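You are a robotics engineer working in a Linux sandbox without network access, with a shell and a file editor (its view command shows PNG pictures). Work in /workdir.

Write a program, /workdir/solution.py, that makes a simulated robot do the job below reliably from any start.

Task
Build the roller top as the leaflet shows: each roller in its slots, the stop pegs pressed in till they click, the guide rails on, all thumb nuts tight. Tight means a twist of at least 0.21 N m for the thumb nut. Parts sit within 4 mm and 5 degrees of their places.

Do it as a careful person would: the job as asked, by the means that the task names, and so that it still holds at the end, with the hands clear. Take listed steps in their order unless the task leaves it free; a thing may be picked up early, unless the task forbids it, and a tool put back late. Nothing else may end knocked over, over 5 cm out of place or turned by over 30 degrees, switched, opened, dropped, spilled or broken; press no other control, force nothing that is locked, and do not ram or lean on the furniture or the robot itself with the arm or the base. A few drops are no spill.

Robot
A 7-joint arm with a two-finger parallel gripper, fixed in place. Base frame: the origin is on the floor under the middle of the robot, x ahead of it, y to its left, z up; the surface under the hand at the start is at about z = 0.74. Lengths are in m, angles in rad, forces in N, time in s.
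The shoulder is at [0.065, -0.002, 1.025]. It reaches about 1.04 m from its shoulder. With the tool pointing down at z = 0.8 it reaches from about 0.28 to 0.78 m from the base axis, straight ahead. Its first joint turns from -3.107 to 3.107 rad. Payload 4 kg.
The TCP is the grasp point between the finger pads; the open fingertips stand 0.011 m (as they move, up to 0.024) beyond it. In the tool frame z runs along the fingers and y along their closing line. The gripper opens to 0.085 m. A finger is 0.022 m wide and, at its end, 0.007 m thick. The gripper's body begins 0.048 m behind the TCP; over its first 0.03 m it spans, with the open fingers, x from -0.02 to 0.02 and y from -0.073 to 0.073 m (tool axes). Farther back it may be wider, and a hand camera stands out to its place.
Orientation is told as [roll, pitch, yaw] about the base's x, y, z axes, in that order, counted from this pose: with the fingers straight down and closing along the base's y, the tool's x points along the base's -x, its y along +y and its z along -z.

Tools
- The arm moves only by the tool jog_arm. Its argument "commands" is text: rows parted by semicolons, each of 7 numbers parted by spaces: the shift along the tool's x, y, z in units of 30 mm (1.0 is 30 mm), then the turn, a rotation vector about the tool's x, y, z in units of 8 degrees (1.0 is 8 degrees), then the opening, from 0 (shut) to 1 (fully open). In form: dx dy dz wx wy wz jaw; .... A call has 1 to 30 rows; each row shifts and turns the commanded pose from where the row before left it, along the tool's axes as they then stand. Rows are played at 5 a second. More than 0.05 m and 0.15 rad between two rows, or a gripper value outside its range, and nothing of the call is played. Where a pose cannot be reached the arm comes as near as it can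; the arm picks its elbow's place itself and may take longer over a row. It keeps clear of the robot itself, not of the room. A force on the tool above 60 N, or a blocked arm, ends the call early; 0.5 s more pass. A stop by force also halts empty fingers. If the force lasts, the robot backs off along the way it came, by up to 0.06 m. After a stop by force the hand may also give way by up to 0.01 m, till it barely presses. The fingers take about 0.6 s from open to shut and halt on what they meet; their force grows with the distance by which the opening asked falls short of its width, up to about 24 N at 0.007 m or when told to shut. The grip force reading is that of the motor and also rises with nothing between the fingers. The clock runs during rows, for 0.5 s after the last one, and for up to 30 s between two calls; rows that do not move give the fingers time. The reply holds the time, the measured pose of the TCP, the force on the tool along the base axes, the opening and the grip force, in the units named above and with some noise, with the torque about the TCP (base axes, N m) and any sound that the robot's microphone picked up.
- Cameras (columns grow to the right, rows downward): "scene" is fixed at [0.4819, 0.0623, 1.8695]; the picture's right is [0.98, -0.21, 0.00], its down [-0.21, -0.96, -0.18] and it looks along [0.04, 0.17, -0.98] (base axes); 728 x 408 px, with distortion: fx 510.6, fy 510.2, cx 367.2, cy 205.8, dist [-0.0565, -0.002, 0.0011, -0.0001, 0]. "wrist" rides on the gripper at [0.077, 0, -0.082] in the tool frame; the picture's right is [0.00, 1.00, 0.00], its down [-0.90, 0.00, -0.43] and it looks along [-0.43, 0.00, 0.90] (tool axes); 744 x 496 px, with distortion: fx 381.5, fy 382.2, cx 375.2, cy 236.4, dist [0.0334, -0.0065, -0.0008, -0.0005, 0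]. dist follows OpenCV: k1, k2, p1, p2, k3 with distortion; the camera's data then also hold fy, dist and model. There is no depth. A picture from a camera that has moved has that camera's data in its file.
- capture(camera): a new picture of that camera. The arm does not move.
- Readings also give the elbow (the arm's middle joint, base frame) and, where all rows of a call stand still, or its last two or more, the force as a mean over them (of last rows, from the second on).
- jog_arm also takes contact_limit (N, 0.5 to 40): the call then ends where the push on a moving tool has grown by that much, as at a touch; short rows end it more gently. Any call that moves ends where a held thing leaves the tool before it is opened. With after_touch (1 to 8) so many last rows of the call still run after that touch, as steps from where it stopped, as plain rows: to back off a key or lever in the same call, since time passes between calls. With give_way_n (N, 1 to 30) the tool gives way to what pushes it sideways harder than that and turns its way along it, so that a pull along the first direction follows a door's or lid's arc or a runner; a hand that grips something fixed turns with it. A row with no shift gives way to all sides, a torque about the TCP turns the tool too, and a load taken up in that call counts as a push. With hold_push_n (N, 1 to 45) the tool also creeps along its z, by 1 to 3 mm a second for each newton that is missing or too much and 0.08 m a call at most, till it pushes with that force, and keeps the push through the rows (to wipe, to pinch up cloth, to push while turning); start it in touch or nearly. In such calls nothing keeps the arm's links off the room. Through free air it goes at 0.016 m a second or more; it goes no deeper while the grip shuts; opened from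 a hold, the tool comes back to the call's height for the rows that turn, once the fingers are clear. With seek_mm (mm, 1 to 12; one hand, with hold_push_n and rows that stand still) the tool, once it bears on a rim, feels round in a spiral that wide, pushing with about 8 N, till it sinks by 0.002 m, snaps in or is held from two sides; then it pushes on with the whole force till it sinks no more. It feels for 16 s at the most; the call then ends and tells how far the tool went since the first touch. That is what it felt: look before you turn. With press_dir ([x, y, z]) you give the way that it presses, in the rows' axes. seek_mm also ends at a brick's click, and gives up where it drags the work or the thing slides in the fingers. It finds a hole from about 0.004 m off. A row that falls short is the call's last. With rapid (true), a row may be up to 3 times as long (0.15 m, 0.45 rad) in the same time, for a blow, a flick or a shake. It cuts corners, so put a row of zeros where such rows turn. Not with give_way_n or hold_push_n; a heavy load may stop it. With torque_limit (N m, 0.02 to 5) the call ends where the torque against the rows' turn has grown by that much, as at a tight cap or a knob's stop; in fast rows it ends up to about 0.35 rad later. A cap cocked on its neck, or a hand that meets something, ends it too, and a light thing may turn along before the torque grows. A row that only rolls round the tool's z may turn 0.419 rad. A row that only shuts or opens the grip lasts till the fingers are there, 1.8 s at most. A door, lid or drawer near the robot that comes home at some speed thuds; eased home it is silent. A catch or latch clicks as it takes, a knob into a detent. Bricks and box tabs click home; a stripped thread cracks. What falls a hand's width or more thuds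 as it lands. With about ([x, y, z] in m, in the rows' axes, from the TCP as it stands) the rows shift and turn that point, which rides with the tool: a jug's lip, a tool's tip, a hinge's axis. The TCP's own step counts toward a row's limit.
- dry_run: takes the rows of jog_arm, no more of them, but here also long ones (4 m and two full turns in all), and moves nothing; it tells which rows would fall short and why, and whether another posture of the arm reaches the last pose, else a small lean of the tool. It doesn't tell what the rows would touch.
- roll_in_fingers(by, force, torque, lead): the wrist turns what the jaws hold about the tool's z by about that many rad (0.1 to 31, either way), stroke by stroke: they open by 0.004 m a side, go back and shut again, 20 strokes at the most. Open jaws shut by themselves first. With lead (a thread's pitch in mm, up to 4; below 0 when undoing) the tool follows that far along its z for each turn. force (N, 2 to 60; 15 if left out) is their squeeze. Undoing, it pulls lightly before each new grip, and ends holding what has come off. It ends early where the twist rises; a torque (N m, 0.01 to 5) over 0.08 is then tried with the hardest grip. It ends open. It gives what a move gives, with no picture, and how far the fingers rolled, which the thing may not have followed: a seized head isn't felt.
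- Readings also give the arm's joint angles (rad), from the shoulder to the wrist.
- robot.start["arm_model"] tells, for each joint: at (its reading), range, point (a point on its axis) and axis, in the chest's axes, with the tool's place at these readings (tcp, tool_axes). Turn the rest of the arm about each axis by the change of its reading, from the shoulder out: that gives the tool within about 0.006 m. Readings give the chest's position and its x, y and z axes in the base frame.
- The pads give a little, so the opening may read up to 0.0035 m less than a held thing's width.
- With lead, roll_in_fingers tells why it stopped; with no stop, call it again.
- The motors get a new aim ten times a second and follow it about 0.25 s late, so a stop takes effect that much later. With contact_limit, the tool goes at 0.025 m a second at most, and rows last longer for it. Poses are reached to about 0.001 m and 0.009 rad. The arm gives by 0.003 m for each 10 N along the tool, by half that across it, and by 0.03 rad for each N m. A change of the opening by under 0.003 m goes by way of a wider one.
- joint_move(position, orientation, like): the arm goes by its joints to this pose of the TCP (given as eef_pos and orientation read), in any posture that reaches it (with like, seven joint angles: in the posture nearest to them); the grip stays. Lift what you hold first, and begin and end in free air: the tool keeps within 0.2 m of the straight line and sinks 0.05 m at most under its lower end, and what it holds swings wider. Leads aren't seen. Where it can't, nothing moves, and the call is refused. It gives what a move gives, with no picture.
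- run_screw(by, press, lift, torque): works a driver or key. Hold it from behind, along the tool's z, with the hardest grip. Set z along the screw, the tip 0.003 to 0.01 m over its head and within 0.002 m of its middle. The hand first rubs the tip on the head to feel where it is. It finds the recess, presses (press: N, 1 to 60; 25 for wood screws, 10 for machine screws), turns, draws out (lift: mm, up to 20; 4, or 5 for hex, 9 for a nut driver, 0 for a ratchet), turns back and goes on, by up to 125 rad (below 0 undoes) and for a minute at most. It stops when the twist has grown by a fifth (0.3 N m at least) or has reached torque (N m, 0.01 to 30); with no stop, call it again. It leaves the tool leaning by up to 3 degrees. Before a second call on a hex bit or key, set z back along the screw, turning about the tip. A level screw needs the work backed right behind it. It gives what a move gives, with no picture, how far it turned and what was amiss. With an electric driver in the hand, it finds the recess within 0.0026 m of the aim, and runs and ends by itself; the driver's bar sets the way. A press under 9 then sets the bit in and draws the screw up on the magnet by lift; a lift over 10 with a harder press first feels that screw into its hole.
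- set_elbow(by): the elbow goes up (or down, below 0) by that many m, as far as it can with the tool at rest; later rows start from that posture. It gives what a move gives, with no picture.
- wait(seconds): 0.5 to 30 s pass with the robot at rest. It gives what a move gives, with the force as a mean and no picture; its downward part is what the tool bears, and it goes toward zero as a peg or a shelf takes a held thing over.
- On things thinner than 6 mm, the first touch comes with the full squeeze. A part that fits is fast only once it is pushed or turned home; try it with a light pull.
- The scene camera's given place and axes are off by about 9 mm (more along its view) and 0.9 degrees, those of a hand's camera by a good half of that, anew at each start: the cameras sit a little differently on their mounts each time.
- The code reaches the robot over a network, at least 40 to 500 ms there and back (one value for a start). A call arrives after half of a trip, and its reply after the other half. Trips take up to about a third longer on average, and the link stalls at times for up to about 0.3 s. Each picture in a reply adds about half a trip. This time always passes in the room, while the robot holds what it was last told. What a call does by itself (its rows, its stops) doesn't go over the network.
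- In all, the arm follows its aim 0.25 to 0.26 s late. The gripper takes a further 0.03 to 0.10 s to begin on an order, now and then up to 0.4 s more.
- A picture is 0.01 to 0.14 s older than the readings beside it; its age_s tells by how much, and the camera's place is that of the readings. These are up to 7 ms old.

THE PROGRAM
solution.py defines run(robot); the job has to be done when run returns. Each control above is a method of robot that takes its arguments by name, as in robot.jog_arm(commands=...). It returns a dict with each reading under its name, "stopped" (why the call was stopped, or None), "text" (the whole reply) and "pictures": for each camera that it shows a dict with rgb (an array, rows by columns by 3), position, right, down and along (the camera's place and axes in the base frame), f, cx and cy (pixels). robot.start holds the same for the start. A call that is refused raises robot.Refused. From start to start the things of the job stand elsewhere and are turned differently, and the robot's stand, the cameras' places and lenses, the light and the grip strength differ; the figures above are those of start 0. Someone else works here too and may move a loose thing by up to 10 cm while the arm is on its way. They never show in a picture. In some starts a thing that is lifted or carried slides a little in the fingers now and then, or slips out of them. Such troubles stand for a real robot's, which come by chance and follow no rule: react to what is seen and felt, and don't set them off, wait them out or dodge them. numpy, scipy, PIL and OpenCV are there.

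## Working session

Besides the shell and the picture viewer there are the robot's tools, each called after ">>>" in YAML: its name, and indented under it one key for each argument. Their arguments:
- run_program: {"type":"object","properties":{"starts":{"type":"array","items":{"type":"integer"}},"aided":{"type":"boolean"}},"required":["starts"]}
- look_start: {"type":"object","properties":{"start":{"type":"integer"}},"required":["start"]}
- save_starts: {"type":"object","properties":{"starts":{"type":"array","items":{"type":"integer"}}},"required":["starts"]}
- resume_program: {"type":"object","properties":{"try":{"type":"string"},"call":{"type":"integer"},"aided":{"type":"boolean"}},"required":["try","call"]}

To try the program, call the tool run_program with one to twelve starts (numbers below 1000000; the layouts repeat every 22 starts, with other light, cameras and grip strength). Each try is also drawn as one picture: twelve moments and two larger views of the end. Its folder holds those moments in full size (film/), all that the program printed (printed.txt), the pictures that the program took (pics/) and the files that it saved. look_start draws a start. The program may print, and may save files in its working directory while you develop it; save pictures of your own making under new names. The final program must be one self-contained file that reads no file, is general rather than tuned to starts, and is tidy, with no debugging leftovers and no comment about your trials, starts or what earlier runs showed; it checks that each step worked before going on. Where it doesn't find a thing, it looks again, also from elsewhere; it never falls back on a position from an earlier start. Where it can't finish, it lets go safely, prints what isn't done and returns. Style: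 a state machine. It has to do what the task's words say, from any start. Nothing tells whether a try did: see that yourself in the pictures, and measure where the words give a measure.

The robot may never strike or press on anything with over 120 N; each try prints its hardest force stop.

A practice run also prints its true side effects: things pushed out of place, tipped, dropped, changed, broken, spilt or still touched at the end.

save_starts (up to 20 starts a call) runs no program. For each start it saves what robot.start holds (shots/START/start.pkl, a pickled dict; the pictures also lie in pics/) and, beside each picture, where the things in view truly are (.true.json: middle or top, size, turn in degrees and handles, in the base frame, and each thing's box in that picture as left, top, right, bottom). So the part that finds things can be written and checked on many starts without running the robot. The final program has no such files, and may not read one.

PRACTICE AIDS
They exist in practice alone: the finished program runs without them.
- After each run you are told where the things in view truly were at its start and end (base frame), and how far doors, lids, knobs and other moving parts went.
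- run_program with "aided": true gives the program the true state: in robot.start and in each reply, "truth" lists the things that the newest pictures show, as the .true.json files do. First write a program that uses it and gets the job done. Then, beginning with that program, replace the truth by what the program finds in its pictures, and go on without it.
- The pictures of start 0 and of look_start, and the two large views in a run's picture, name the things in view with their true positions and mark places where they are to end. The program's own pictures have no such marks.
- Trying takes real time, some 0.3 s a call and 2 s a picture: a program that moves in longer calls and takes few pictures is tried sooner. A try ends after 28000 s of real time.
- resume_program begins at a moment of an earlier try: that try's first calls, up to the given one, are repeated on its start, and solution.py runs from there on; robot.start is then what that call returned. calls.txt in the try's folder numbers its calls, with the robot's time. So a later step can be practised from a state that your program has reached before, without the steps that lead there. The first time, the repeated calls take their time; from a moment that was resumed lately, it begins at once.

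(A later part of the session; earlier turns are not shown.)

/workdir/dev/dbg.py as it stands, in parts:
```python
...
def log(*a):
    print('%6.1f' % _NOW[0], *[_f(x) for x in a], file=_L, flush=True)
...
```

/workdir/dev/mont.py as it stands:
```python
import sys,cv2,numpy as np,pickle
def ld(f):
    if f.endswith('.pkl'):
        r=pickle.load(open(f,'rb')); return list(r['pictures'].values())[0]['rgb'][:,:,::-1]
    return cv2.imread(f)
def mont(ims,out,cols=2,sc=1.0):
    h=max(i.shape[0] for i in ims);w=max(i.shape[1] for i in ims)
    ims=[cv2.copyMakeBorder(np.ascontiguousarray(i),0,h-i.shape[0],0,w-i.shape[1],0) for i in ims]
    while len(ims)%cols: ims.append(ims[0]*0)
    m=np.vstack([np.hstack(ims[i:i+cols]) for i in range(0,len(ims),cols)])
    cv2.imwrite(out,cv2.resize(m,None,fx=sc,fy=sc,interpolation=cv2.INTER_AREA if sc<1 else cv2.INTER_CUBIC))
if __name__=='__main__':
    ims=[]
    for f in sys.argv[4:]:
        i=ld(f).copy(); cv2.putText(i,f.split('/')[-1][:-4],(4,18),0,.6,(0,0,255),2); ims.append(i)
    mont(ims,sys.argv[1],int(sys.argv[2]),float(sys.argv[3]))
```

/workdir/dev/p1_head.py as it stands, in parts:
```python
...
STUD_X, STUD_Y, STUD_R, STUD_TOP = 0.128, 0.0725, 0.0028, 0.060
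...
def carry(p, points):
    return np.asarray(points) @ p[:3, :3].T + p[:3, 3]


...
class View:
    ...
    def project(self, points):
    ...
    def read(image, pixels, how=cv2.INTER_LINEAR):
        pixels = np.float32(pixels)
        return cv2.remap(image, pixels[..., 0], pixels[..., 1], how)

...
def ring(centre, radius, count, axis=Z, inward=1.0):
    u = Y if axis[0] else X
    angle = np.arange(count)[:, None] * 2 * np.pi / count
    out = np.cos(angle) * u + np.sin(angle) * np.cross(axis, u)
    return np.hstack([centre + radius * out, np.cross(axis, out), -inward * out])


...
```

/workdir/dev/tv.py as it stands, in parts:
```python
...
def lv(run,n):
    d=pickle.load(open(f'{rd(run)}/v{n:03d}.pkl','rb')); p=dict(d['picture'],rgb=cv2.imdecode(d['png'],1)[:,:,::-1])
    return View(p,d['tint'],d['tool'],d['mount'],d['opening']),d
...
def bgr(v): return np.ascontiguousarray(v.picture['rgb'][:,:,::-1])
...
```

```bash
cd /workdir && awk '$1>236 && $1<290' runs/013_start7/log.txt | cut -c1-175; awk '$1>790 && $1<800' runs/013_start0/log.txt | cut -c1-175 | head -20
```

```text
 241.8       .  [0.0753 0.485 0.8502] e [0.5 -1.30 2.90 6.20 3.70 -0.2] F [0.1 0.2 -0] T [0 0.03 0.01] o 0.0463 0.1  
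 241.8 picture 19
 241.8 part 0.8136 48 [0.1899 -0.14 -0.3208 -0 -0 -0] (true-est [-1.00 -0.1 -1.30] -78.00 0)
 243.9       .  [0.0742 0.4868 0.8003] e [-0.8 0.7 1.30 2.40 2.70 -0.2] F [0.2 0 -0.4] T [0.02 0.04 -0.04] o 0.0463 0.1  
 243.9 picture 20
 243.9 part 0.7667 46 [0.1866 -0.083 -0.3926 0 -0 -0] (true-est [-1.20 -0 -0.9] -78.00 0)
 245.4       .  [0.0753 0.4865 0.7995] e [0.1 0.5 0.9 1.90 4.60 -0.2] F [-0.7 0.3 -0.5] T [-0.02 -0.04 0.02] o 0.0463 0.1  
 246.4       .  [0.0752 0.4866 0.7996] e [0.1 0.8 1.40 3.10 4.60 -0.3] F [0.1 -0.5 -0.2] T [0.01 -0.04 0.01] o 0.0463 0  
 248.5       . {'contact_limit': 6} [0.0749 0.485 0.7671] e [-0.2 -0.3 1.90 2.60 6.50 -0.3] F [-0.9 -0.1 -0.4] T [0 -0.03 -0.04] o 0.0463 0.1  
 250.1       .  [0.0751 0.4846 0.7673] e [-0 -0.7 2.10 1.80 -2.00 -0.3] F [-0.2 -0.3 0.2] T [0.01 0 -0.04] o 0.0281 37.40  
 251.4       .  [0.0745 0.4853 0.8029] e [-0.6 0 2.70 1.80 -2.00 -0.3] F [0.2 -0.4 0.6] T [-0.02 -0.04 0.02] o 0.0281 37.50  
 251.4 == ALIGN (thumb nut the front left stud)
 257.5       .  [0.5948 0.2677 0.8435] e [1.60 -1.70 -1.20 -3.50 2.20 -0.1] F [0.3 -0.3 -0.2] T [-0.01 -0.02 -0.01] o 0.0281 37.70  
 257.5 picture 21
 257.5 held True 0.5946 22 [0.3593 0.0897 0.3236 0.0385 1.70 -0.0008] (true-est [-0.3 1.10 0.1] -140.00 1)
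 257.5 held False 0.7429 26 [2.38 0.5866 -2.78 1.46 149.84 0.0955] (true-est [-1.30 2.90 -3.00] -140.00 1)
 257.5 frame 0.5744 166 [-0.1441 -0.6395 -0 0 -0 -0.4674]
 257.5 == PLACE (thumb nut the front left stud)
 259.3       .  [0.6184 0.241 0.8447] e [-1.90 1.10 2.60 -1.90 1.00 0.9] F [-2.40 1.90 4.20] T [-0.03 0.04 0.01] o 0.0281 37.40  
 260.4       .  [0.6197 0.2419 0.8437] e [-1.60 3.10 12.60 0.2 -1.20 2.90] F [-8.50 2.40 20.40] T [-0.11 0.19 -0.07] o 0.0281 37.90  
 260.4 time_s: 260.4
 260.4 TROUBLE the arm did not get there
 260.4 == RECOVER (thumb nut the front left stud)
 261.5       .  [0.6202 0.2419 0.8438] e [0.5 0 -1.30 1.40 -1.50 -0] F [-6.60 2.70 18.80] T [-0.04 0.14 -0.03] o 0.0281 38.10  
 261.5 == ALIGN (thumb nut the front left stud)
 263.6       .  [0.5965 0.2626 0.8381] e [3.60 -6.40 -7.00 -0.6 -4.70 -7.20] F [2.20 -1.20 7.50] T [0.02 -0.07 -0.04] o 0.0276 37.90  
 263.6 picture 22
 263.6 held True 0.4865 18 [-0.8546 0.0169 0.0064 -0.0288 1.94 0.0005] (true-est [1.50 -1.50 3.50] -146.00 5)
 263.6 held False 0.7188 23 [4.71 0.4286 -7.52 1.29 238.28 1.37] (true-est [-2.00 2.90 -4.10] -146.00 5)
 263.6 frame 0.5775 164 [-0.0855 0.1512 0 -0 0 0.9756]
 263.6 == PLACE (thumb nut the front left stud)
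 265.4       .  [0.6192 0.2421 0.8401] e [-1.70 2.60 -2.00 8.80 1.40 2.80] F [-7.40 3.70 12.40] T [-0.01 0.13 -0.02] o 0.0272 37.40  
 266.5       .  [0.6202 0.2424 0.8396] e [-1.70 4.00 8.50 8.10 2.10 4.80] F [-11.00 4.70 26.30] T [-0.02 0.32 -0.02] o 0.0276 37.30  
 267.6       .  [0.6222 0.241 0.8344] e [-0.4 4.20 6.80 12.70 0.1 1.70] F [-9.40 6.00 27.60] T [-0.02 0.24 0] o 0.0273 37.80  
 268.6       .  [0.6228 0.2404 0.8324] e [0.4 5.40 7.10 12.70 -6.60 4.60] F [-8.80 8.20 28.50] T [0.02 0.14 -0.01] o 0.0273 37.60  
 269.7       .  [0.6231 0.2401 0.8319] e [1.40 6.40 7.50 12.80 -6.40 5.60] F [-8.40 8.00 28.00] T [0.07 0.15 -0.02] o 0.0273 37.30  
 270.8       .  [0.6233 0.2399 0.8316] e [2.40 7.40 7.80 14.80 -9.20 6.80] F [-7.00 8.50 28.50] T [0.1 0.12 -0.02] o 0.0273 37.80  
 271.9       .  [0.6233 0.2392 0.8315] e [3.40 7.70 8.10 17.70 -15.80 8.10] F [-4.60 11.10 28.20] T [0.11 0.07 0] o 0.0273 37.40  
 273.0       .  [0.6231 0.2389 0.8314] e [4.20 8.00 8.30 18.10 -19.00 5.40] F [-1.80 11.60 27.10] T [0.19 -0.03 -0.03] o 0.0273 37.70  
 274.1       .  [0.6229 0.2386 0.8314] e [4.80 8.00 8.60 19.20 -22.80 3.80] F [-3.40 10.20 28.30] T [0.15 0.04 -0.02] o 0.0273 37.70  
 276.6       . {'contact_limit': 4} [0.6245 0.2358 0.8204] e [6.40 5.20 17.90 17.00 -24.90 3.90] F [0.5 0.8 -0.6] T [0.02 0.01 -0.01] o 0.0273 36.90  stopped in row 9: the for
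 276.6 PROBE thumb nut (1.50 0) (3.34) [2.61 -2.63 3.34 -0.6826 -7.51 -2.17]
 277.9       .  [0.6251 0.2359 0.8312] e [0.6 0.1 0.1 0 0 0] F [0.2 0 -1.00] T [-0.03 0 0] o 0.0273 37.10  
 278.9       .  [0.6202 0.2404 0.8304] e [0.4 -0.2 -0.7 1.70 1.60 -2.10] F [0.2 0.2 0.1] T [0.02 -0.01 -0.02] o 0.0273 36.90  
 280.0       .  [0.6203 0.2403 0.8304] e [0.6 -0.4 -0.9 2.40 2.30 -3.00] F [-0.1 0.2 -1.20] T [0.01 0.02 0.04] o 0.0273 37.30  
 281.1       .  [0.6194 0.2406 0.8316] e [0 -0.3 -0.2 3.60 3.40 -4.50] F [0 0.3 0.4] T [-0.04 -0.01 -0.01] o 0.0273 37.20  
 282.2       .  [0.6193 0.2407 0.8314] e [-0.4 -0.2 -0 1.70 -5.30 3.00] F [0.7 -0.4 -0.2] T [0.01 -0.02 -0.03] o 0.0273 37.10  
 283.3       .  [0.6197 0.2415 0.8304] e [-0.3 0.6 -0.8 -3.10 1.80 -1.20] F [0.4 0.1 -0.2] T [0.02 -0.03 0.03] o 0.0273 37.10  
 284.4       .  [0.6203 0.2404 0.8315] e [0.2 0.1 -0.1 0.2 2.00 -2.70] F [0 -0.3 -0.4] T [-0.01 0.01 -0.01] o 0.0273 37.40  
 285.4       .  [0.6204 0.2403 0.8314] e [0.6 -0.1 0.1 1.40 3.20 -4.20] F [-0.5 -1.20 0.2] T [-0.02 0.01 0.01] o 0.0273 37.40  
 286.5       .  [0.6192 0.2407 0.8314] e [-0.2 0.1 0.3 2.60 4.30 3.30] F [0.6 -0.7 0.2] T [0.03 0.03 -0.01] o 0.0273 37.10  
 289.4       . {'contact_limit': 4} [0.6191 0.2409 0.8108] e [-0.3 0.3 0.1 2.60 4.30 3.30] F [0.1 0.1 -0.1] T [0 -0.03 -0.02] o 0.0273 37.50  
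 289.4 PROBE thumb nut (-1.50 0) (-6.26) [-0.7358 0.2835 -6.26 1.73 1.62 6.86]
 790.2       .  [0.6934 0.1833 0.8155] e [-0 0.2 0 -1.50 -2.20 5.80] F [0.5 -0.3 0.2] T [0.19 -0.02 -0.02] o 0.0273 24.50  
 791.3       .  [0.6934 0.1833 0.8155] e [-0 0.2 0 0.4 -1.50 5.80] F [0.3 -0.2 0.3] T [-0.15 0.05 0.15] o 0.0273 23.60  
 792.4       .  [0.6934 0.1833 0.8155] e [-0 0.2 0 -1.50 -2.20 5.80] F [0.3 -0.1 0.2] T [0.28 0.02 0.07] o 0.0273 23.40  
 793.5       .  [0.6932 0.1831 0.8154] e [-0.2 -0 -0.1 -0 -0.5 17.80] F [0.1 -0.3 0.7] T [-0.02 0.01 0.29] o 0.0273 23.70  
 794.6       .  [0.6932 0.1831 0.8154] e [-0.2 -0 -0.1 -0 -0.5 12.80] F [-0.4 -0.4 0.4] T [0.27 0.02 0.11] o 0.0273 24.10  
 795.7       .  [0.6932 0.1831 0.8154] e [-0.2 -0 -0.1 -0 -0.5 10.80] F [-0.6 -0.5 -0] T [0.15 0.08 0.1] o 0.0273 23.80  
 795.7 twist 0.2
 796.8       .  [0.6931 0.1831 0.8154] e [-0.3 -0 -0.1 -0.1 -0.5 16.80] F [-0.5 -0.2 0.7] T [0.01 -0.02 0.3] o 0.0273 23.80  
 798.0       .  [0.6931 0.1831 0.8154] e [-0.3 -0 -0.1 0.2 -1.50 11.80] F [-0 0.2 0.2] T [0.21 0.01 0.08] o 0.0273 23.90  
 799.1       .  [0.693 0.1832 0.8154] e [-0.4 0.1 -0.1 -1.70 -2.10 10.80] F [0.1 0.2 -0] T [0.08 -0.01 0.05] o 0.0273 24.20  
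 799.1 twist 0.19
```

```bash
cd /workdir && for s in 7 45 0; do grep -E "held True|frame [0-9]|picture|PROBE|job" runs/013_start$s/log.txt | awk '/picture/{p=$3} /job/{print} /held True/{print p, $0} /frame/{if(h)print; h=0} /held/{h=1}' | cut -c1-150; done; ls -la --time-style=full-iso runs/013_start0 | head -12
```

```text
  63.3 job guide rail the left wall 0.7078 [0.4187 0.3789 0.7687 -1.19 -0 -0] 0.034 [0.5265 0.5877 0.8027 -1.34 -0 0]
13   81.1 held True 0.9538 62 [-0.1365 0.2764 -0.1646 0.1715 6.04 -0.0453] (true-est [0.1 -0.1 1.70] -47.00 0)
  81.1 frame 0.7909 87 [1.40 0.015 -0 0 -0 0.2131]
 196.5 job guide rail the right wall 1.02 [0.3898 0.3316 0.768 -1.22 -0 -0] 0.034 [0.4521 0.4489 0.8027 -1.27 0 0]
16  212.4 held True 0.7761 52 [-0.0204 0.1555 -0.0668 0.1173 3.54 0.7775] (true-est [-0.3 0.3 2.00] 133.00 0)
 212.4 frame 0.8462 55 [-0.8285 -1.17 -0 -0 0 -1.72]
 234.0 job thumb nut the front left stud 0.4624 [1.54 0.4865 0.7673 -1.28 -0 0] 0.046 [0.4041 0.6101 0.8162 -1.22 0 -0]
21  257.5 held True 0.5946 22 [0.3593 0.0897 0.3236 0.0385 1.70 -0.0008] (true-est [-0.3 1.10 0.1] -140.00 1)
 257.5 frame 0.5744 166 [-0.1441 -0.6395 -0 0 -0 -0.4674]
22  263.6 held True 0.4865 18 [-0.8546 0.0169 0.0064 -0.0288 1.94 0.0005] (true-est [1.50 -1.50 3.50] -146.00 5)
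 263.6 frame 0.5775 164 [-0.0855 0.1512 0 -0 0 0.9756]
 416.1 job thumb nut the rear left stud 0.5186 [1.45 0.4353 0.7669 1.43 -0 -0] 0.046 [0.8359 0.575 0.8162 1.49 0 0]
30  441.0 held True 0.6757 25 [-0.082 0.1472 0.5347 0.7398 8.16 -0.01] (true-est [0.6 -0.4 -0.2] 15.00 0)
 441.0 frame 0.6736 163 [0.2288 -0.9913 -0 0 -0 -7.60]
 719.7 job thumb nut the front right stud 0.5869 [1.23 0.3971 0.7663 -0.9686 -0 0] 0.046 [0.2979 0.4749 0.8162 -1.12 0 0]
33  742.6 held True 0.7778 28 [1.29 0.3982 -0.6459 2.00 144.82 -0.0156] (true-est [-1.20 1.30 -1.30] 25.00 1)
 742.6 frame 0.4246 121 [1.00 0.75 -0 0 0 0.2201]
 798.7 job thumb nut the rear right stud 1.30 [1.03 0.2673 0.7679 0.021 -0.2 -0] 0.046 [0.8627 0.4347 0.8179 -0.1129 -0.2 -0]
41  819.2 held True 0.7105 27 [-0.0188 0.2884 0.1264 0.0429 0.6533 -0.0196] (true-est [-0.8 -0.3 0.2] -42.00 0)
 819.2 frame 0.8099 115 [1.50 -0.597 -0 -0 -0 0.3372]
  45.8 job guide rail the left wall 0.4994 [-0.9698 0.4025 0.7681 -1.38 -0 0] 0.034 [-0.9048 0.6798 0.8027 -1.41 0 0]
11   73.3 held True 0.9062 58 [-0.2004 0.0624 -0.0457 0.0501 2.31 3.62] (true-est [-0.1 -0.5 0.4] -133.00 0)
  73.3 frame 0.9505 96 [-0.4117 -0.4839 -0 -0 0 -1.16]
 192.8 job guide rail the right wall 0.6339 [-0.9741 0.4623 0.7681 -1.37 -0 -0] 0.034 [-0.9503 0.5374 0.8027 -1.36 -0 0]
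14  218.0 held True 0.7424 49 [-1.32 -0.0861 -0.2638 0.0477 10.56 3.37] (true-est [-0.1 0.1 2.00] -133.00 0)
 218.0 frame 0.8571 54 [-0.8091 0.0659 -0 -0 0 -0.1983]
 250.2 job thumb nut the front left stud 0.3807 [-0.1227 0.5701 0.766 -1.19 -0 -0] 0.046 [-1.01 0.6964 0.8162 -1.30 0 0]
19  275.6 held True 0.6111 22 [-0.6722 0.2543 0.3939 0.1496 4.47 -0.0015] (true-est [0.2 0.4 -0] -162.00 0)
 275.6 frame 0.8388 229 [-0.3238 -0.3521 -0 -0 -0 -2.86]
 950.2 job thumb nut the rear left stud 0.4196 [-0.3134 0.5496 0.7655 1.36 -0 -0] 0.046 [-0.6396 0.6744 0.8162 1.47 -0 -0]
22  977.0 held True 0.8056 29 [-0.2633 0.2555 0.347 -0.1668 5.53 0.0012] (true-est [-0.3 0.1 1.20] 61.00 0)
 977.0 frame 0.8705 195 [-0.3196 0.3464 0 0 -0 -0.5028]
1537.6 job thumb nut the front right stud 0.5093 [-0.3794 0.4732 0.766 -1.19 -0 -0] 0.046 [-1.08 0.5574 0.8162 -1.23 0 0]
25 1559.5 held True 0.5946 22 [-0.9523 0.1186 0.0358 -0.0216 0.3794 -0] (true-est [-0.4 0.2 1.10] 57.00 0)
1559.5 frame 0.7511 172 [0.0239 -0.123 0 -0 -0 0.4734]
2101.1 job thumb nut the rear right stud 0.5565 [-0.1166 0.447 0.7661 1.43 0 -0] 0.046 [-0.6114 0.53 0.8162 1.44 0 0]
28 2130.7 held True 0.8378 31 [-0.8506 -0.0715 0.2195 -0.2983 3.18 0.0018] (true-est [0.5 0 0.8] -56.00 0)
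2130.7 frame 0.6604 140 [-0.2359 -0.1147 0 -0 -0 -2.91]
  44.1 job guide rail the right wall 0.5515 [0.2503 0.5416 0.7708 -1.01 -0 -0] 0.034 [0.3843 0.6166 0.8027 -1.05 -0 0]
11   71.2 held True 0.9138 53 [-0.0129 0.2168 0.064 0.1822 -0.3897 2.07] (true-est [0.2 -0.1 0.4] -38.00 0)
  71.2 frame 0.9464 53 [1.82 -0.272 0 0 0 -3.05]
 171.9 job guide rail the left wall 0.8318 [0.3857 0.4388 0.7709 2.01 -0 -0] 0.034 [0.6134 0.7107 0.8027 1.86 -0 0]
14  193.0 held True 0.8793 51 [0.0575 0.2614 0.2439 0.1625 -1.39 1.45] (true-est [0.1 -0.6 -0.1] -38.00 0)
 193.0 frame 1.00 34 [-0.6389 -0.0316 0 -0 -0 -0.9656]
 212.9 job thumb nut the rear left stud 0.4054 [1.24 0.6323 0.7686 -1.50 -0 -0] 0.046 [0.7188 0.6924 0.8162 -1.38 0 0]
19  235.6 held True 0.6757 25 [-0.3403 0.3487 0.5208 0.0366 5.76 -0.0004] (true-est [-1.00 1.40 -0.6] 87.00 0)
 235.6 frame 0.9032 84 [-0.5106 -0.8811 -0 -0 -0 -1.21]
 345.2 job thumb nut the front right stud 0.3785 [1.21 0.4862 0.7661 -0.9455 -0 0] 0.046 [0.2825 0.6583 0.8162 -0.935 0 -0]
25  373.9 held True 0.6486 24 [-0.0899 0.319 0.131 -0.1657 0.2821 0.0007] (true-est [-0.3 0.8 0.5] -3.00 1)
 373.9 frame 0.733 162 [1.29 -0.2974 0 0 0 -1.26]
1071.7 job thumb nut the rear right stud 0.5301 [1.08 0.4541 0.7661 -1.35 -0 -0] 0.046 [0.6673 0.5476 0.8162 -1.32 0 0]
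28 1104.2 held True 0.6757 25 [-0.6071 0.367 0.0031 -0.0835 -0.2919 0.0001] (true-est [0.1 0.4 0.4] 144.00 1)
1104.2 frame 0.798 79 [-0.1431 -0.4656 -0 -0 -0 0.5622]
1640.2 job thumb nut the rear left stud 0.7264 [1.31 0.4289 0.7661 -1.31 0 -0] 0.046 [0.719 0.6885 0.8162 -1.37 0 0]
31 1664.6 held True 0.7632 29 [0.2386 0.3713 -0.0481 -0.3894 -1.75 0.0004] (true-est [-0.2 1.00 -0.5] 100.00 1)
1664.6 frame 0.7538 49 [-0.5717 -0.9259 -0 -0 -0 -1.17]
2232.3 job thumb nut the front left stud 1.28 [0.6677 0.7571 0.7673 0.1177 0.3 0] 0.046 [0.3922 0.774 0.8184 -0.0005 0.3 0]
37 2255.2 held True 0.5455 18 [0.3716 0.009 0.4162 -0.0988 4.28 -0.0685] (true-est [0.1 -0.5 1.00] 141.00 1)
2255.2 frame 0.896 155 [0.7979 -0.422 -0 0 0 -1.22]
total 20668
drwxr-xr-x  4 agent agent    4096 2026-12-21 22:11:00.199688761 +0000 .
drwxr-xr-x 27 agent agent    4096 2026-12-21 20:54:32.055530634 +0000 ..
-rw-r--r--  1 agent agent   37244 1970-01-01 00:00:00.000000000 +0000 calls.txt
drwxr-xr-x  2 agent agent    4096 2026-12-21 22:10:59.515688738 +0000 film
-rw-r--r--  1 agent agent 1483390 1970-01-01 00:00:00.000000000 +0000 film.png
-rw-r--r--  1 agent agent  238073 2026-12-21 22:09:44.491686152 +0000 log.txt
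drwxr-xr-x  2 agent agent    4096 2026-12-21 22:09:40.763755224 +0000 pics
-rw-r--r--  1 agent agent     276 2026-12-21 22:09:44.491686152 +0000 printed.txt
-rw-r--r--  1 agent agent   68178 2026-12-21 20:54:31.646705134 +0000 solution.py
-rw-r--r--  1 agent agent  510561 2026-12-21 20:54:42.167255705 +0000 v001.pkl
-rw-r--r--  1 agent agent  437539 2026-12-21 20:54:49.467192281 +0000 v002.pkl
```

```bash
cd /workdir && cat > dev/tm.py <<'EOF'
import sys,os,re
for run in sys.argv[1:]:
    last=None; st=''; calls=0; agg={}
    for l in open(f'runs/{run}/log.txt'):
        w=l.split()
        if len(w)<2: continue
        if w[1]=='.': calls+=1
        if w[1]=='==': st+=' '+w[2][:4]
        if w[1]=='picture':
            t=os.path.getmtime(f'runs/{run}/v{int(w[2]):03d}.pkl')
            if last:
                k=st.strip() or '-'; a=agg.setdefault(k,[0,0,0,0]); a[0]+=t-last[0]; a[1]+=float(w[0])-last[1]; a[2]+=calls; a[3]+=1
            last=(t,float(w[0])); st=''; calls=0
    print(run)
    for k,a in agg.items(): print('  ',k,'real %d sim %d calls %d n %d'%tuple(a))
EOF
python3 dev/tm.py 013_start0 012_start7
```

```text
013_start0
   CALI real 7 sim 6 calls 1 n 1
   - real 107 sim 88 calls 21 n 21
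   SURV real 8 sim 6 calls 1 n 1
   CHOO PICK real 59 sim 41 calls 5 n 4
   ALIG real 128 sim 93 calls 43 n 7
   PLAC CHOO PICK real 147 sim 107 calls 59 n 1
   PLAC INSP real 24 sim 16 calls 6 n 1
   PLAC SCRE RECO SURV real 153 sim 99 calls 66 n 1
   PLAC SCRE TIGH CHOO PICK real 2353 sim 1252 calls 961 n 2
   PLAC SCRE TIGH CHOO RECO SURV real 1066 sim 555 calls 415 n 1
   PLAC SCRE TIGH RECO SURV real 434 sim 271 calls 147 n 1
   CHOO RECO SURV real 7 sim 6 calls 2 n 1
012_start7
   CALI real 6 sim 5 calls 1 n 1
   - real 185 sim 137 calls 35 n 35
   SURV real 14 sim 12 calls 2 n 2
   CHOO PICK real 77 sim 66 calls 7 n 7
   ALIG real 175 sim 149 calls 70 n 15
   PLAC CHOO PICK real 109 sim 97 calls 56 n 6
   PLAC INSP real 52 sim 43 calls 27 n 3
   RECO SURV real 12 sim 12 calls 4 n 2
   PLAC PRES CHOO PICK real 33 sim 25 calls 15 n 1
   PLAC PRES INSP real 29 sim 22 calls 13 n 1
   PLAC RECO ALIG real 14 sim 12 calls 9 n 1
   FIND real 36 sim 21 calls 4 n 4
   RECO ALIG real 154 sim 91 calls 54 n 27
```

```bash
cd /workdir && cat > /tmp/t.py <<'EOF'
exec(open('/workdir/dev/tv.py').read().split("if __name__")[0])
ims=[]
for run,n in (('013_start7',13),('013_start45',11),('013_start0',11),('013_start45',14),('013_start45',19),('013_start45',22),('013_start0',19),('013_start0',25),('013_start7',30),('013_start7',33)):
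    v,d=lv(run,n); F=lv(run,n+1)[1]['frame']
    x,s=min([(x,s) for x in (1,-1) for s in (1,-1)],key=lambda a:np.linalg.norm(carry(F,(a[0]*STUD_X,a[1]*STUD_Y,0))[:2]-v.eye[:2]))
    c=v.project(carry(F,(x*STUD_X,s*STUD_Y,.058)))
    im=cv2.resize(bgr(v),None,fx=5,fy=5,interpolation=cv2.INTER_CUBIC)
    for z,r in ((.060,.0022),(.050 if d['kind']!='guide rail' else .034,.003)):
        for q in v.project(carry(F,ring(np.array([x*STUD_X,s*STUD_Y,z]),r,16)[:,:3])): cv2.circle(im,tuple(np.int32((q+.5)*5)),1,(0,0,255),-1)
    h=140; c=np.int32(c*5); ims.append(cv2.copyMakeBorder(im,h,h,h,h,0)[c[1]:c[1]+2*h,c[0]:c[0]+2*h])
a=[cv2.resize(bgr(lv(r,n)[0]),(466,310),interpolation=cv2.INTER_AREA) for r,n in (('013_start45',11),('013_start0',14),('013_start0',25))]
mont(ims,'/workdir/dev/v/a.png',5,1)
top=cv2.imread('/workdir/dev/v/a.png'); cv2.imwrite('/workdir/dev/v/a.png',np.vstack([top[:,:1398],np.hstack(a)]))
EOF
python3 /tmp/t.py
```

```text
(no output)
```

View /workdir/dev/v/a.png

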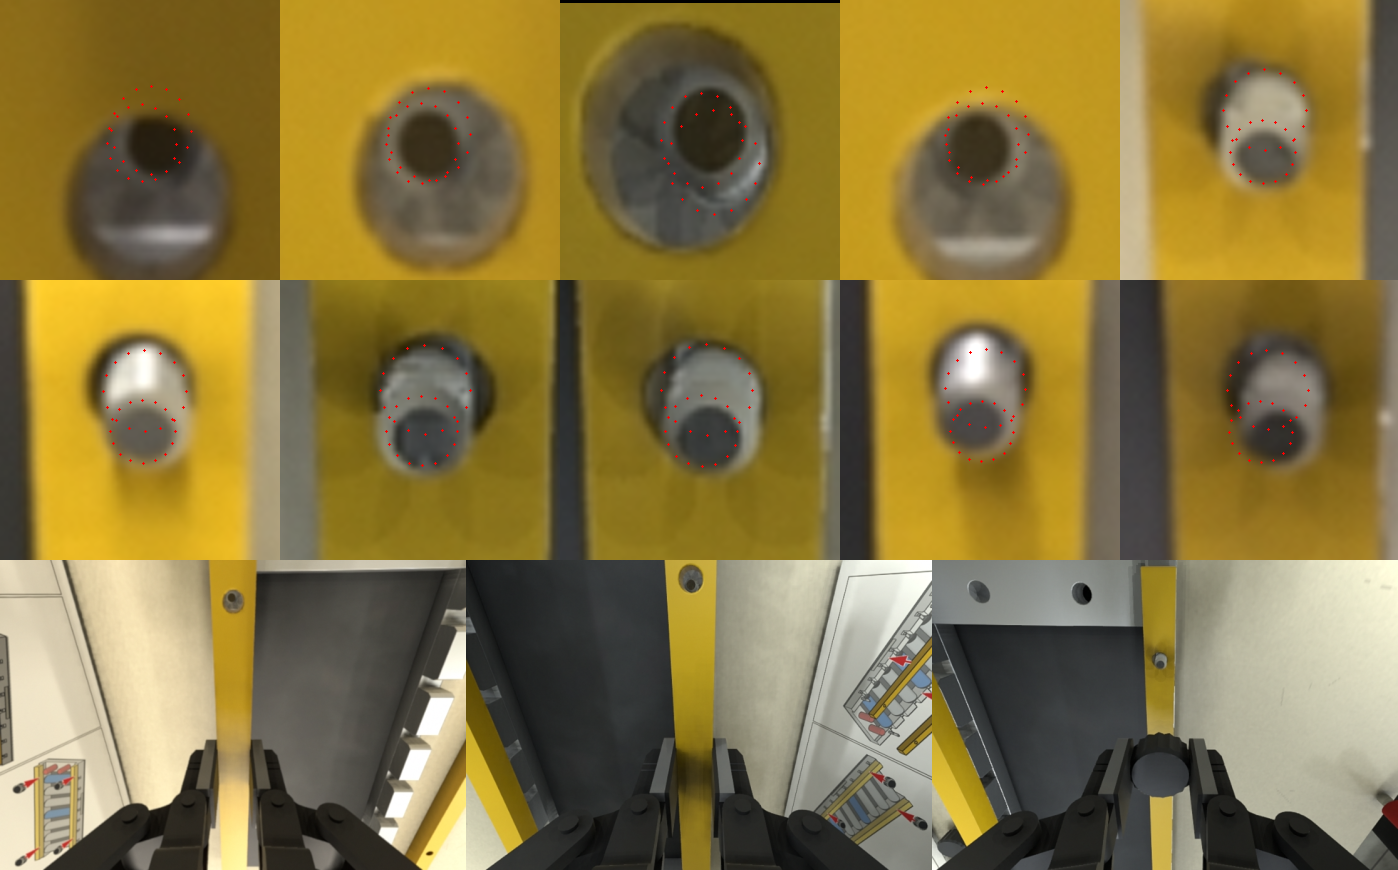

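```bash
cd /workdir && python3 - <<'EOF'
import re,numpy as np
np.set_printoptions(precision=2,suppress=True,linewidth=200)
for run in ('012_start7','012_start45','013_start0'):
    P=[];E=[]
    for l in open(f'runs/{run}/log.txt'):
        m=re.search(r'\.  \[(.*?)\] e \[(.*?)\] F \[(.*?)\]',l)
        if m:
            F=np.array(m[3].split(),float)
            if np.abs(F).max()<2: P.append(np.array(m[1].split(),float)); E.append(np.array(m[2].split(),float))
    P=np.unique(np.array(P)*1e3,axis=0);E=np.array(E)
    print(run,len(P),'err sd',E.std(0),'med abs',np.median(np.abs(E),0))
    for k in range(3):
        qs=np.arange(.4,3,.0005); c=np.abs(np.exp(2j*np.pi*P[:,k][None]/qs[:,None]).mean(1)); print('  ',k,qs[c.argmax()],c.max())
EOF
awk '$1>290 && $1<345' runs/013_start45/log.txt | grep -v contact | cut -c1-90
```

```text
012_start7 260 err sd [0.7  0.72 0.7  2.68 2.63 2.76] med abs [0.4 0.4 0.3 1.6 1.4 1.8]
   0 2.929000000000002 0.23950659796357962
   1 2.722500000000002 0.23106710603528513
   2 1.6670000000000011 0.2775542264361724
012_start45 247 err sd [0.52 0.52 0.59 2.93 2.88 3.1 ] med abs [0.3 0.3 0.3 2.1 1.8 2.2]
   0 2.785500000000002 0.20854555795481036
   1 1.448500000000001 0.2824122462815662
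   2 2.8925000000000023 0.22795518636250692
013_start0 737 err sd [ 0.45  0.36  0.5   8.05  5.82 34.32] med abs [0.3 0.2 0.3 1.9 1.6 5.2]
   0 2.823000000000002 0.4996461038400183
   1 2.8685000000000023 0.4488930837087442
   2 2.885500000000002 0.4812469764156403
 290.2 PROBE thumb nut (1.50 0) (10.92) [0.7408 -0.2576 10.92 -3.28 0.092 -7.11]
 291.5       .  [0.4272 -0.5939 0.8297] e [0.1 -0.4 -0.1 -0.7 -0.7 -0] F [0 0.6 -0.4] T [-
 292.8       .  [0.4279 -0.5909 0.8297] e [-0.5 0.1 -0.1 -3.30 0.1 0.9] F [0.3 -0.4 0.1] T
 294.1       .  [0.4289 -0.5911 0.8293] e [0.3 -0 -0.5 4.00 -0.9 2.30] F [-0.2 -0.4 0.9] T
 295.4       .  [0.4284 -0.5905 0.8293] e [0.2 0.5 -0.8 -0.9 -0.5 2.60] F [-0.4 0.9 -1.80]
 296.7       .  [0.4284 -0.5907 0.8308] e [0.2 0.7 0.3 -3.20 -0.5 3.20] F [0.3 -0.5 0.4] T
 298.8 PROBE thumb nut (-1.50 0) (5.82) [-0.7877 -0.8678 5.82 -3.28 0.0789 0.8856]
 300.5       .  [0.4277 -0.5917 0.8302] e [0.1 0.2 0.4 7.10 0.3 2.00] F [0 0.2 -0.6] T [0.
 301.9       .  [0.4286 -0.5925 0.8298] e [0.1 0.7 0 3.80 0.4 2.90] F [-0.7 -0.1 -0.3] T [
 303.2       .  [0.4288 -0.5927 0.8302] e [0.4 0.7 0.4 5.30 0.5 -4.90] F [1.10 -0.5 -0.1] 
 304.5       .  [0.4287 -0.5933 0.8295] e [0.5 0.4 0 0.2 -0.2 -0.2] F [-0.3 -0.4 0.3] T [-
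 306.3 PROBE thumb nut (0 1.50) (10.82) [0.0214 -0.2484 10.82 -3.28 0.0757 2.89]
 307.6       .  [0.4285 -0.5937 0.8297] e [0 -0.3 -0.1 -2.20 0.6 -0] F [0 0.1 0.5] T [0.05
 308.9       .  [0.4255 -0.5907 0.8287] e [-0.8 0.4 -1.10 3.10 -0.3 -4.10] F [-0.3 0.1 0.1
 310.2       .  [0.4265 -0.5911 0.8303] e [-0.1 0.2 0.1 1.50 -0.6 -3.70] F [-0.2 0.1 -0.1]
 312.3 PROBE thumb nut (0 -1.50) (5.72) [0.7316 -0.6769 5.72 -1.74 -2.68 -2.12]
 313.8       .  [0.4269 -0.5911 0.8298] e [-0.1 0.7 0 0 0 0] F [0.5 0.1 -0.7] T [-0.03 0 0
 315.2       .  [0.425 -0.5939 0.8305] e [-0.7 0.1 0.7 0.3 -0.5 4.90] F [0.3 0.3 -0.6] T [
 316.5       .  [0.4261 -0.5933 0.829] e [0.1 0.7 -0.5 1.00 1.50 6.90] F [-0.5 0 -1.00] T 
 317.8       .  [0.4259 -0.5945 0.8298] e [0.2 -0 -0.2 0.9 3.40 0.3] F [-0.1 0 0.2] T [-0.
 319.0       .  [0.4252 -0.5933 0.83] e [-0.3 0.8 -0 1.80 4.30 -2.30] F [0.1 -0.1 0.5] T [
 320.3       .  [0.426 -0.5944 0.8294] e [0.1 0.2 -0.5 1.60 6.20 1.80] F [1.20 -0.6 -0.6] 
 321.6       .  [0.4261 -0.5944 0.8297] e [0.5 -0.1 -0.4 1.70 7.80 3.90] F [-0.1 0.1 -0.7]
 323.0       .  [0.4252 -0.5933 0.8305] e [-0.1 0.7 0.3 3.60 2.50 0.9] F [-0.3 0 0.1] T [0
 324.3       .  [0.4255 -0.5943 0.8295] e [-0.2 0.2 -0.2 4.90 -0.8 -0.6] F [-0.5 0.2 0.1] 
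 326.1 PROBE thumb nut (2.50 0) (10.82) [0.0169 -0.2208 10.82 1.89 -4.64 -2.12]
 327.4       .  [0.4256 -0.5943 0.8297] e [-0.1 -0.1 -0.1 0 0 0] F [-0.6 -1.40 0.3] T [-0.
 328.7       .  [0.429 -0.5903 0.83] e [-0.1 -0 0.2 0.1 3.80 -2.10] F [0.2 -0.5 -0.3] T [-
 330.6 PROBE thumb nut (-2.50 0) (10.82) [-0.2639 -0.0046 10.82 1.45 5.25 -2.09]
 331.9       .  [0.4291 -0.5902 0.8297] e [0.3 0.1 -0.1 -1.40 -1.50 -0] F [0 0.4 -0.2] T [
 333.2       .  [0.4295 -0.5942 0.8297] e [0.3 -0.4 -0.1 -8.00 -5.10 6.90] F [-0.3 1.20 0.
 334.5       .  [0.4291 -0.5936 0.8294] e [-0 0.1 -0.4 -1.70 3.20 0.7] F [-0.3 0.2 0.4] T 
 335.9       .  [0.4291 -0.5937 0.8293] e [-0.1 0.1 -0.8 -0.7 6.90 -0.8] F [-0.2 -0.6 -0.3
 337.2       .  [0.4294 -0.5941 0.8302] e [0.1 -0.2 -0.2 0.7 0.7 -2.30] F [0.2 -0.4 -0.2] 
 338.5       .  [0.4294 -0.5941 0.8304] e [0.3 -0.4 0.3 2.00 -2.60 -3.80] F [-0.5 0.4 0.4]
 339.8       .  [0.4292 -0.593 0.8294] e [0.2 0.5 -0.3 2.90 4.10 3.70] F [-0.4 -0.7 0.4] T
 341.0       .  [0.4297 -0.5938 0.8301] e [0.7 0.3 0.1 -4.20 -1.10 -0.5] F [0.4 0.4 -0.1] 
 342.2       .  [0.4286 -0.5941 0.8291] e [-0.1 0 -0.6 -0.7 5.20 -1.90] F [-0.3 -0.2 0.2] 
 344.2 PROBE thumb nut (0 2.50) (10.82) [0.0847 0.4277 10.82 2.18 4.57 -2.09]
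```

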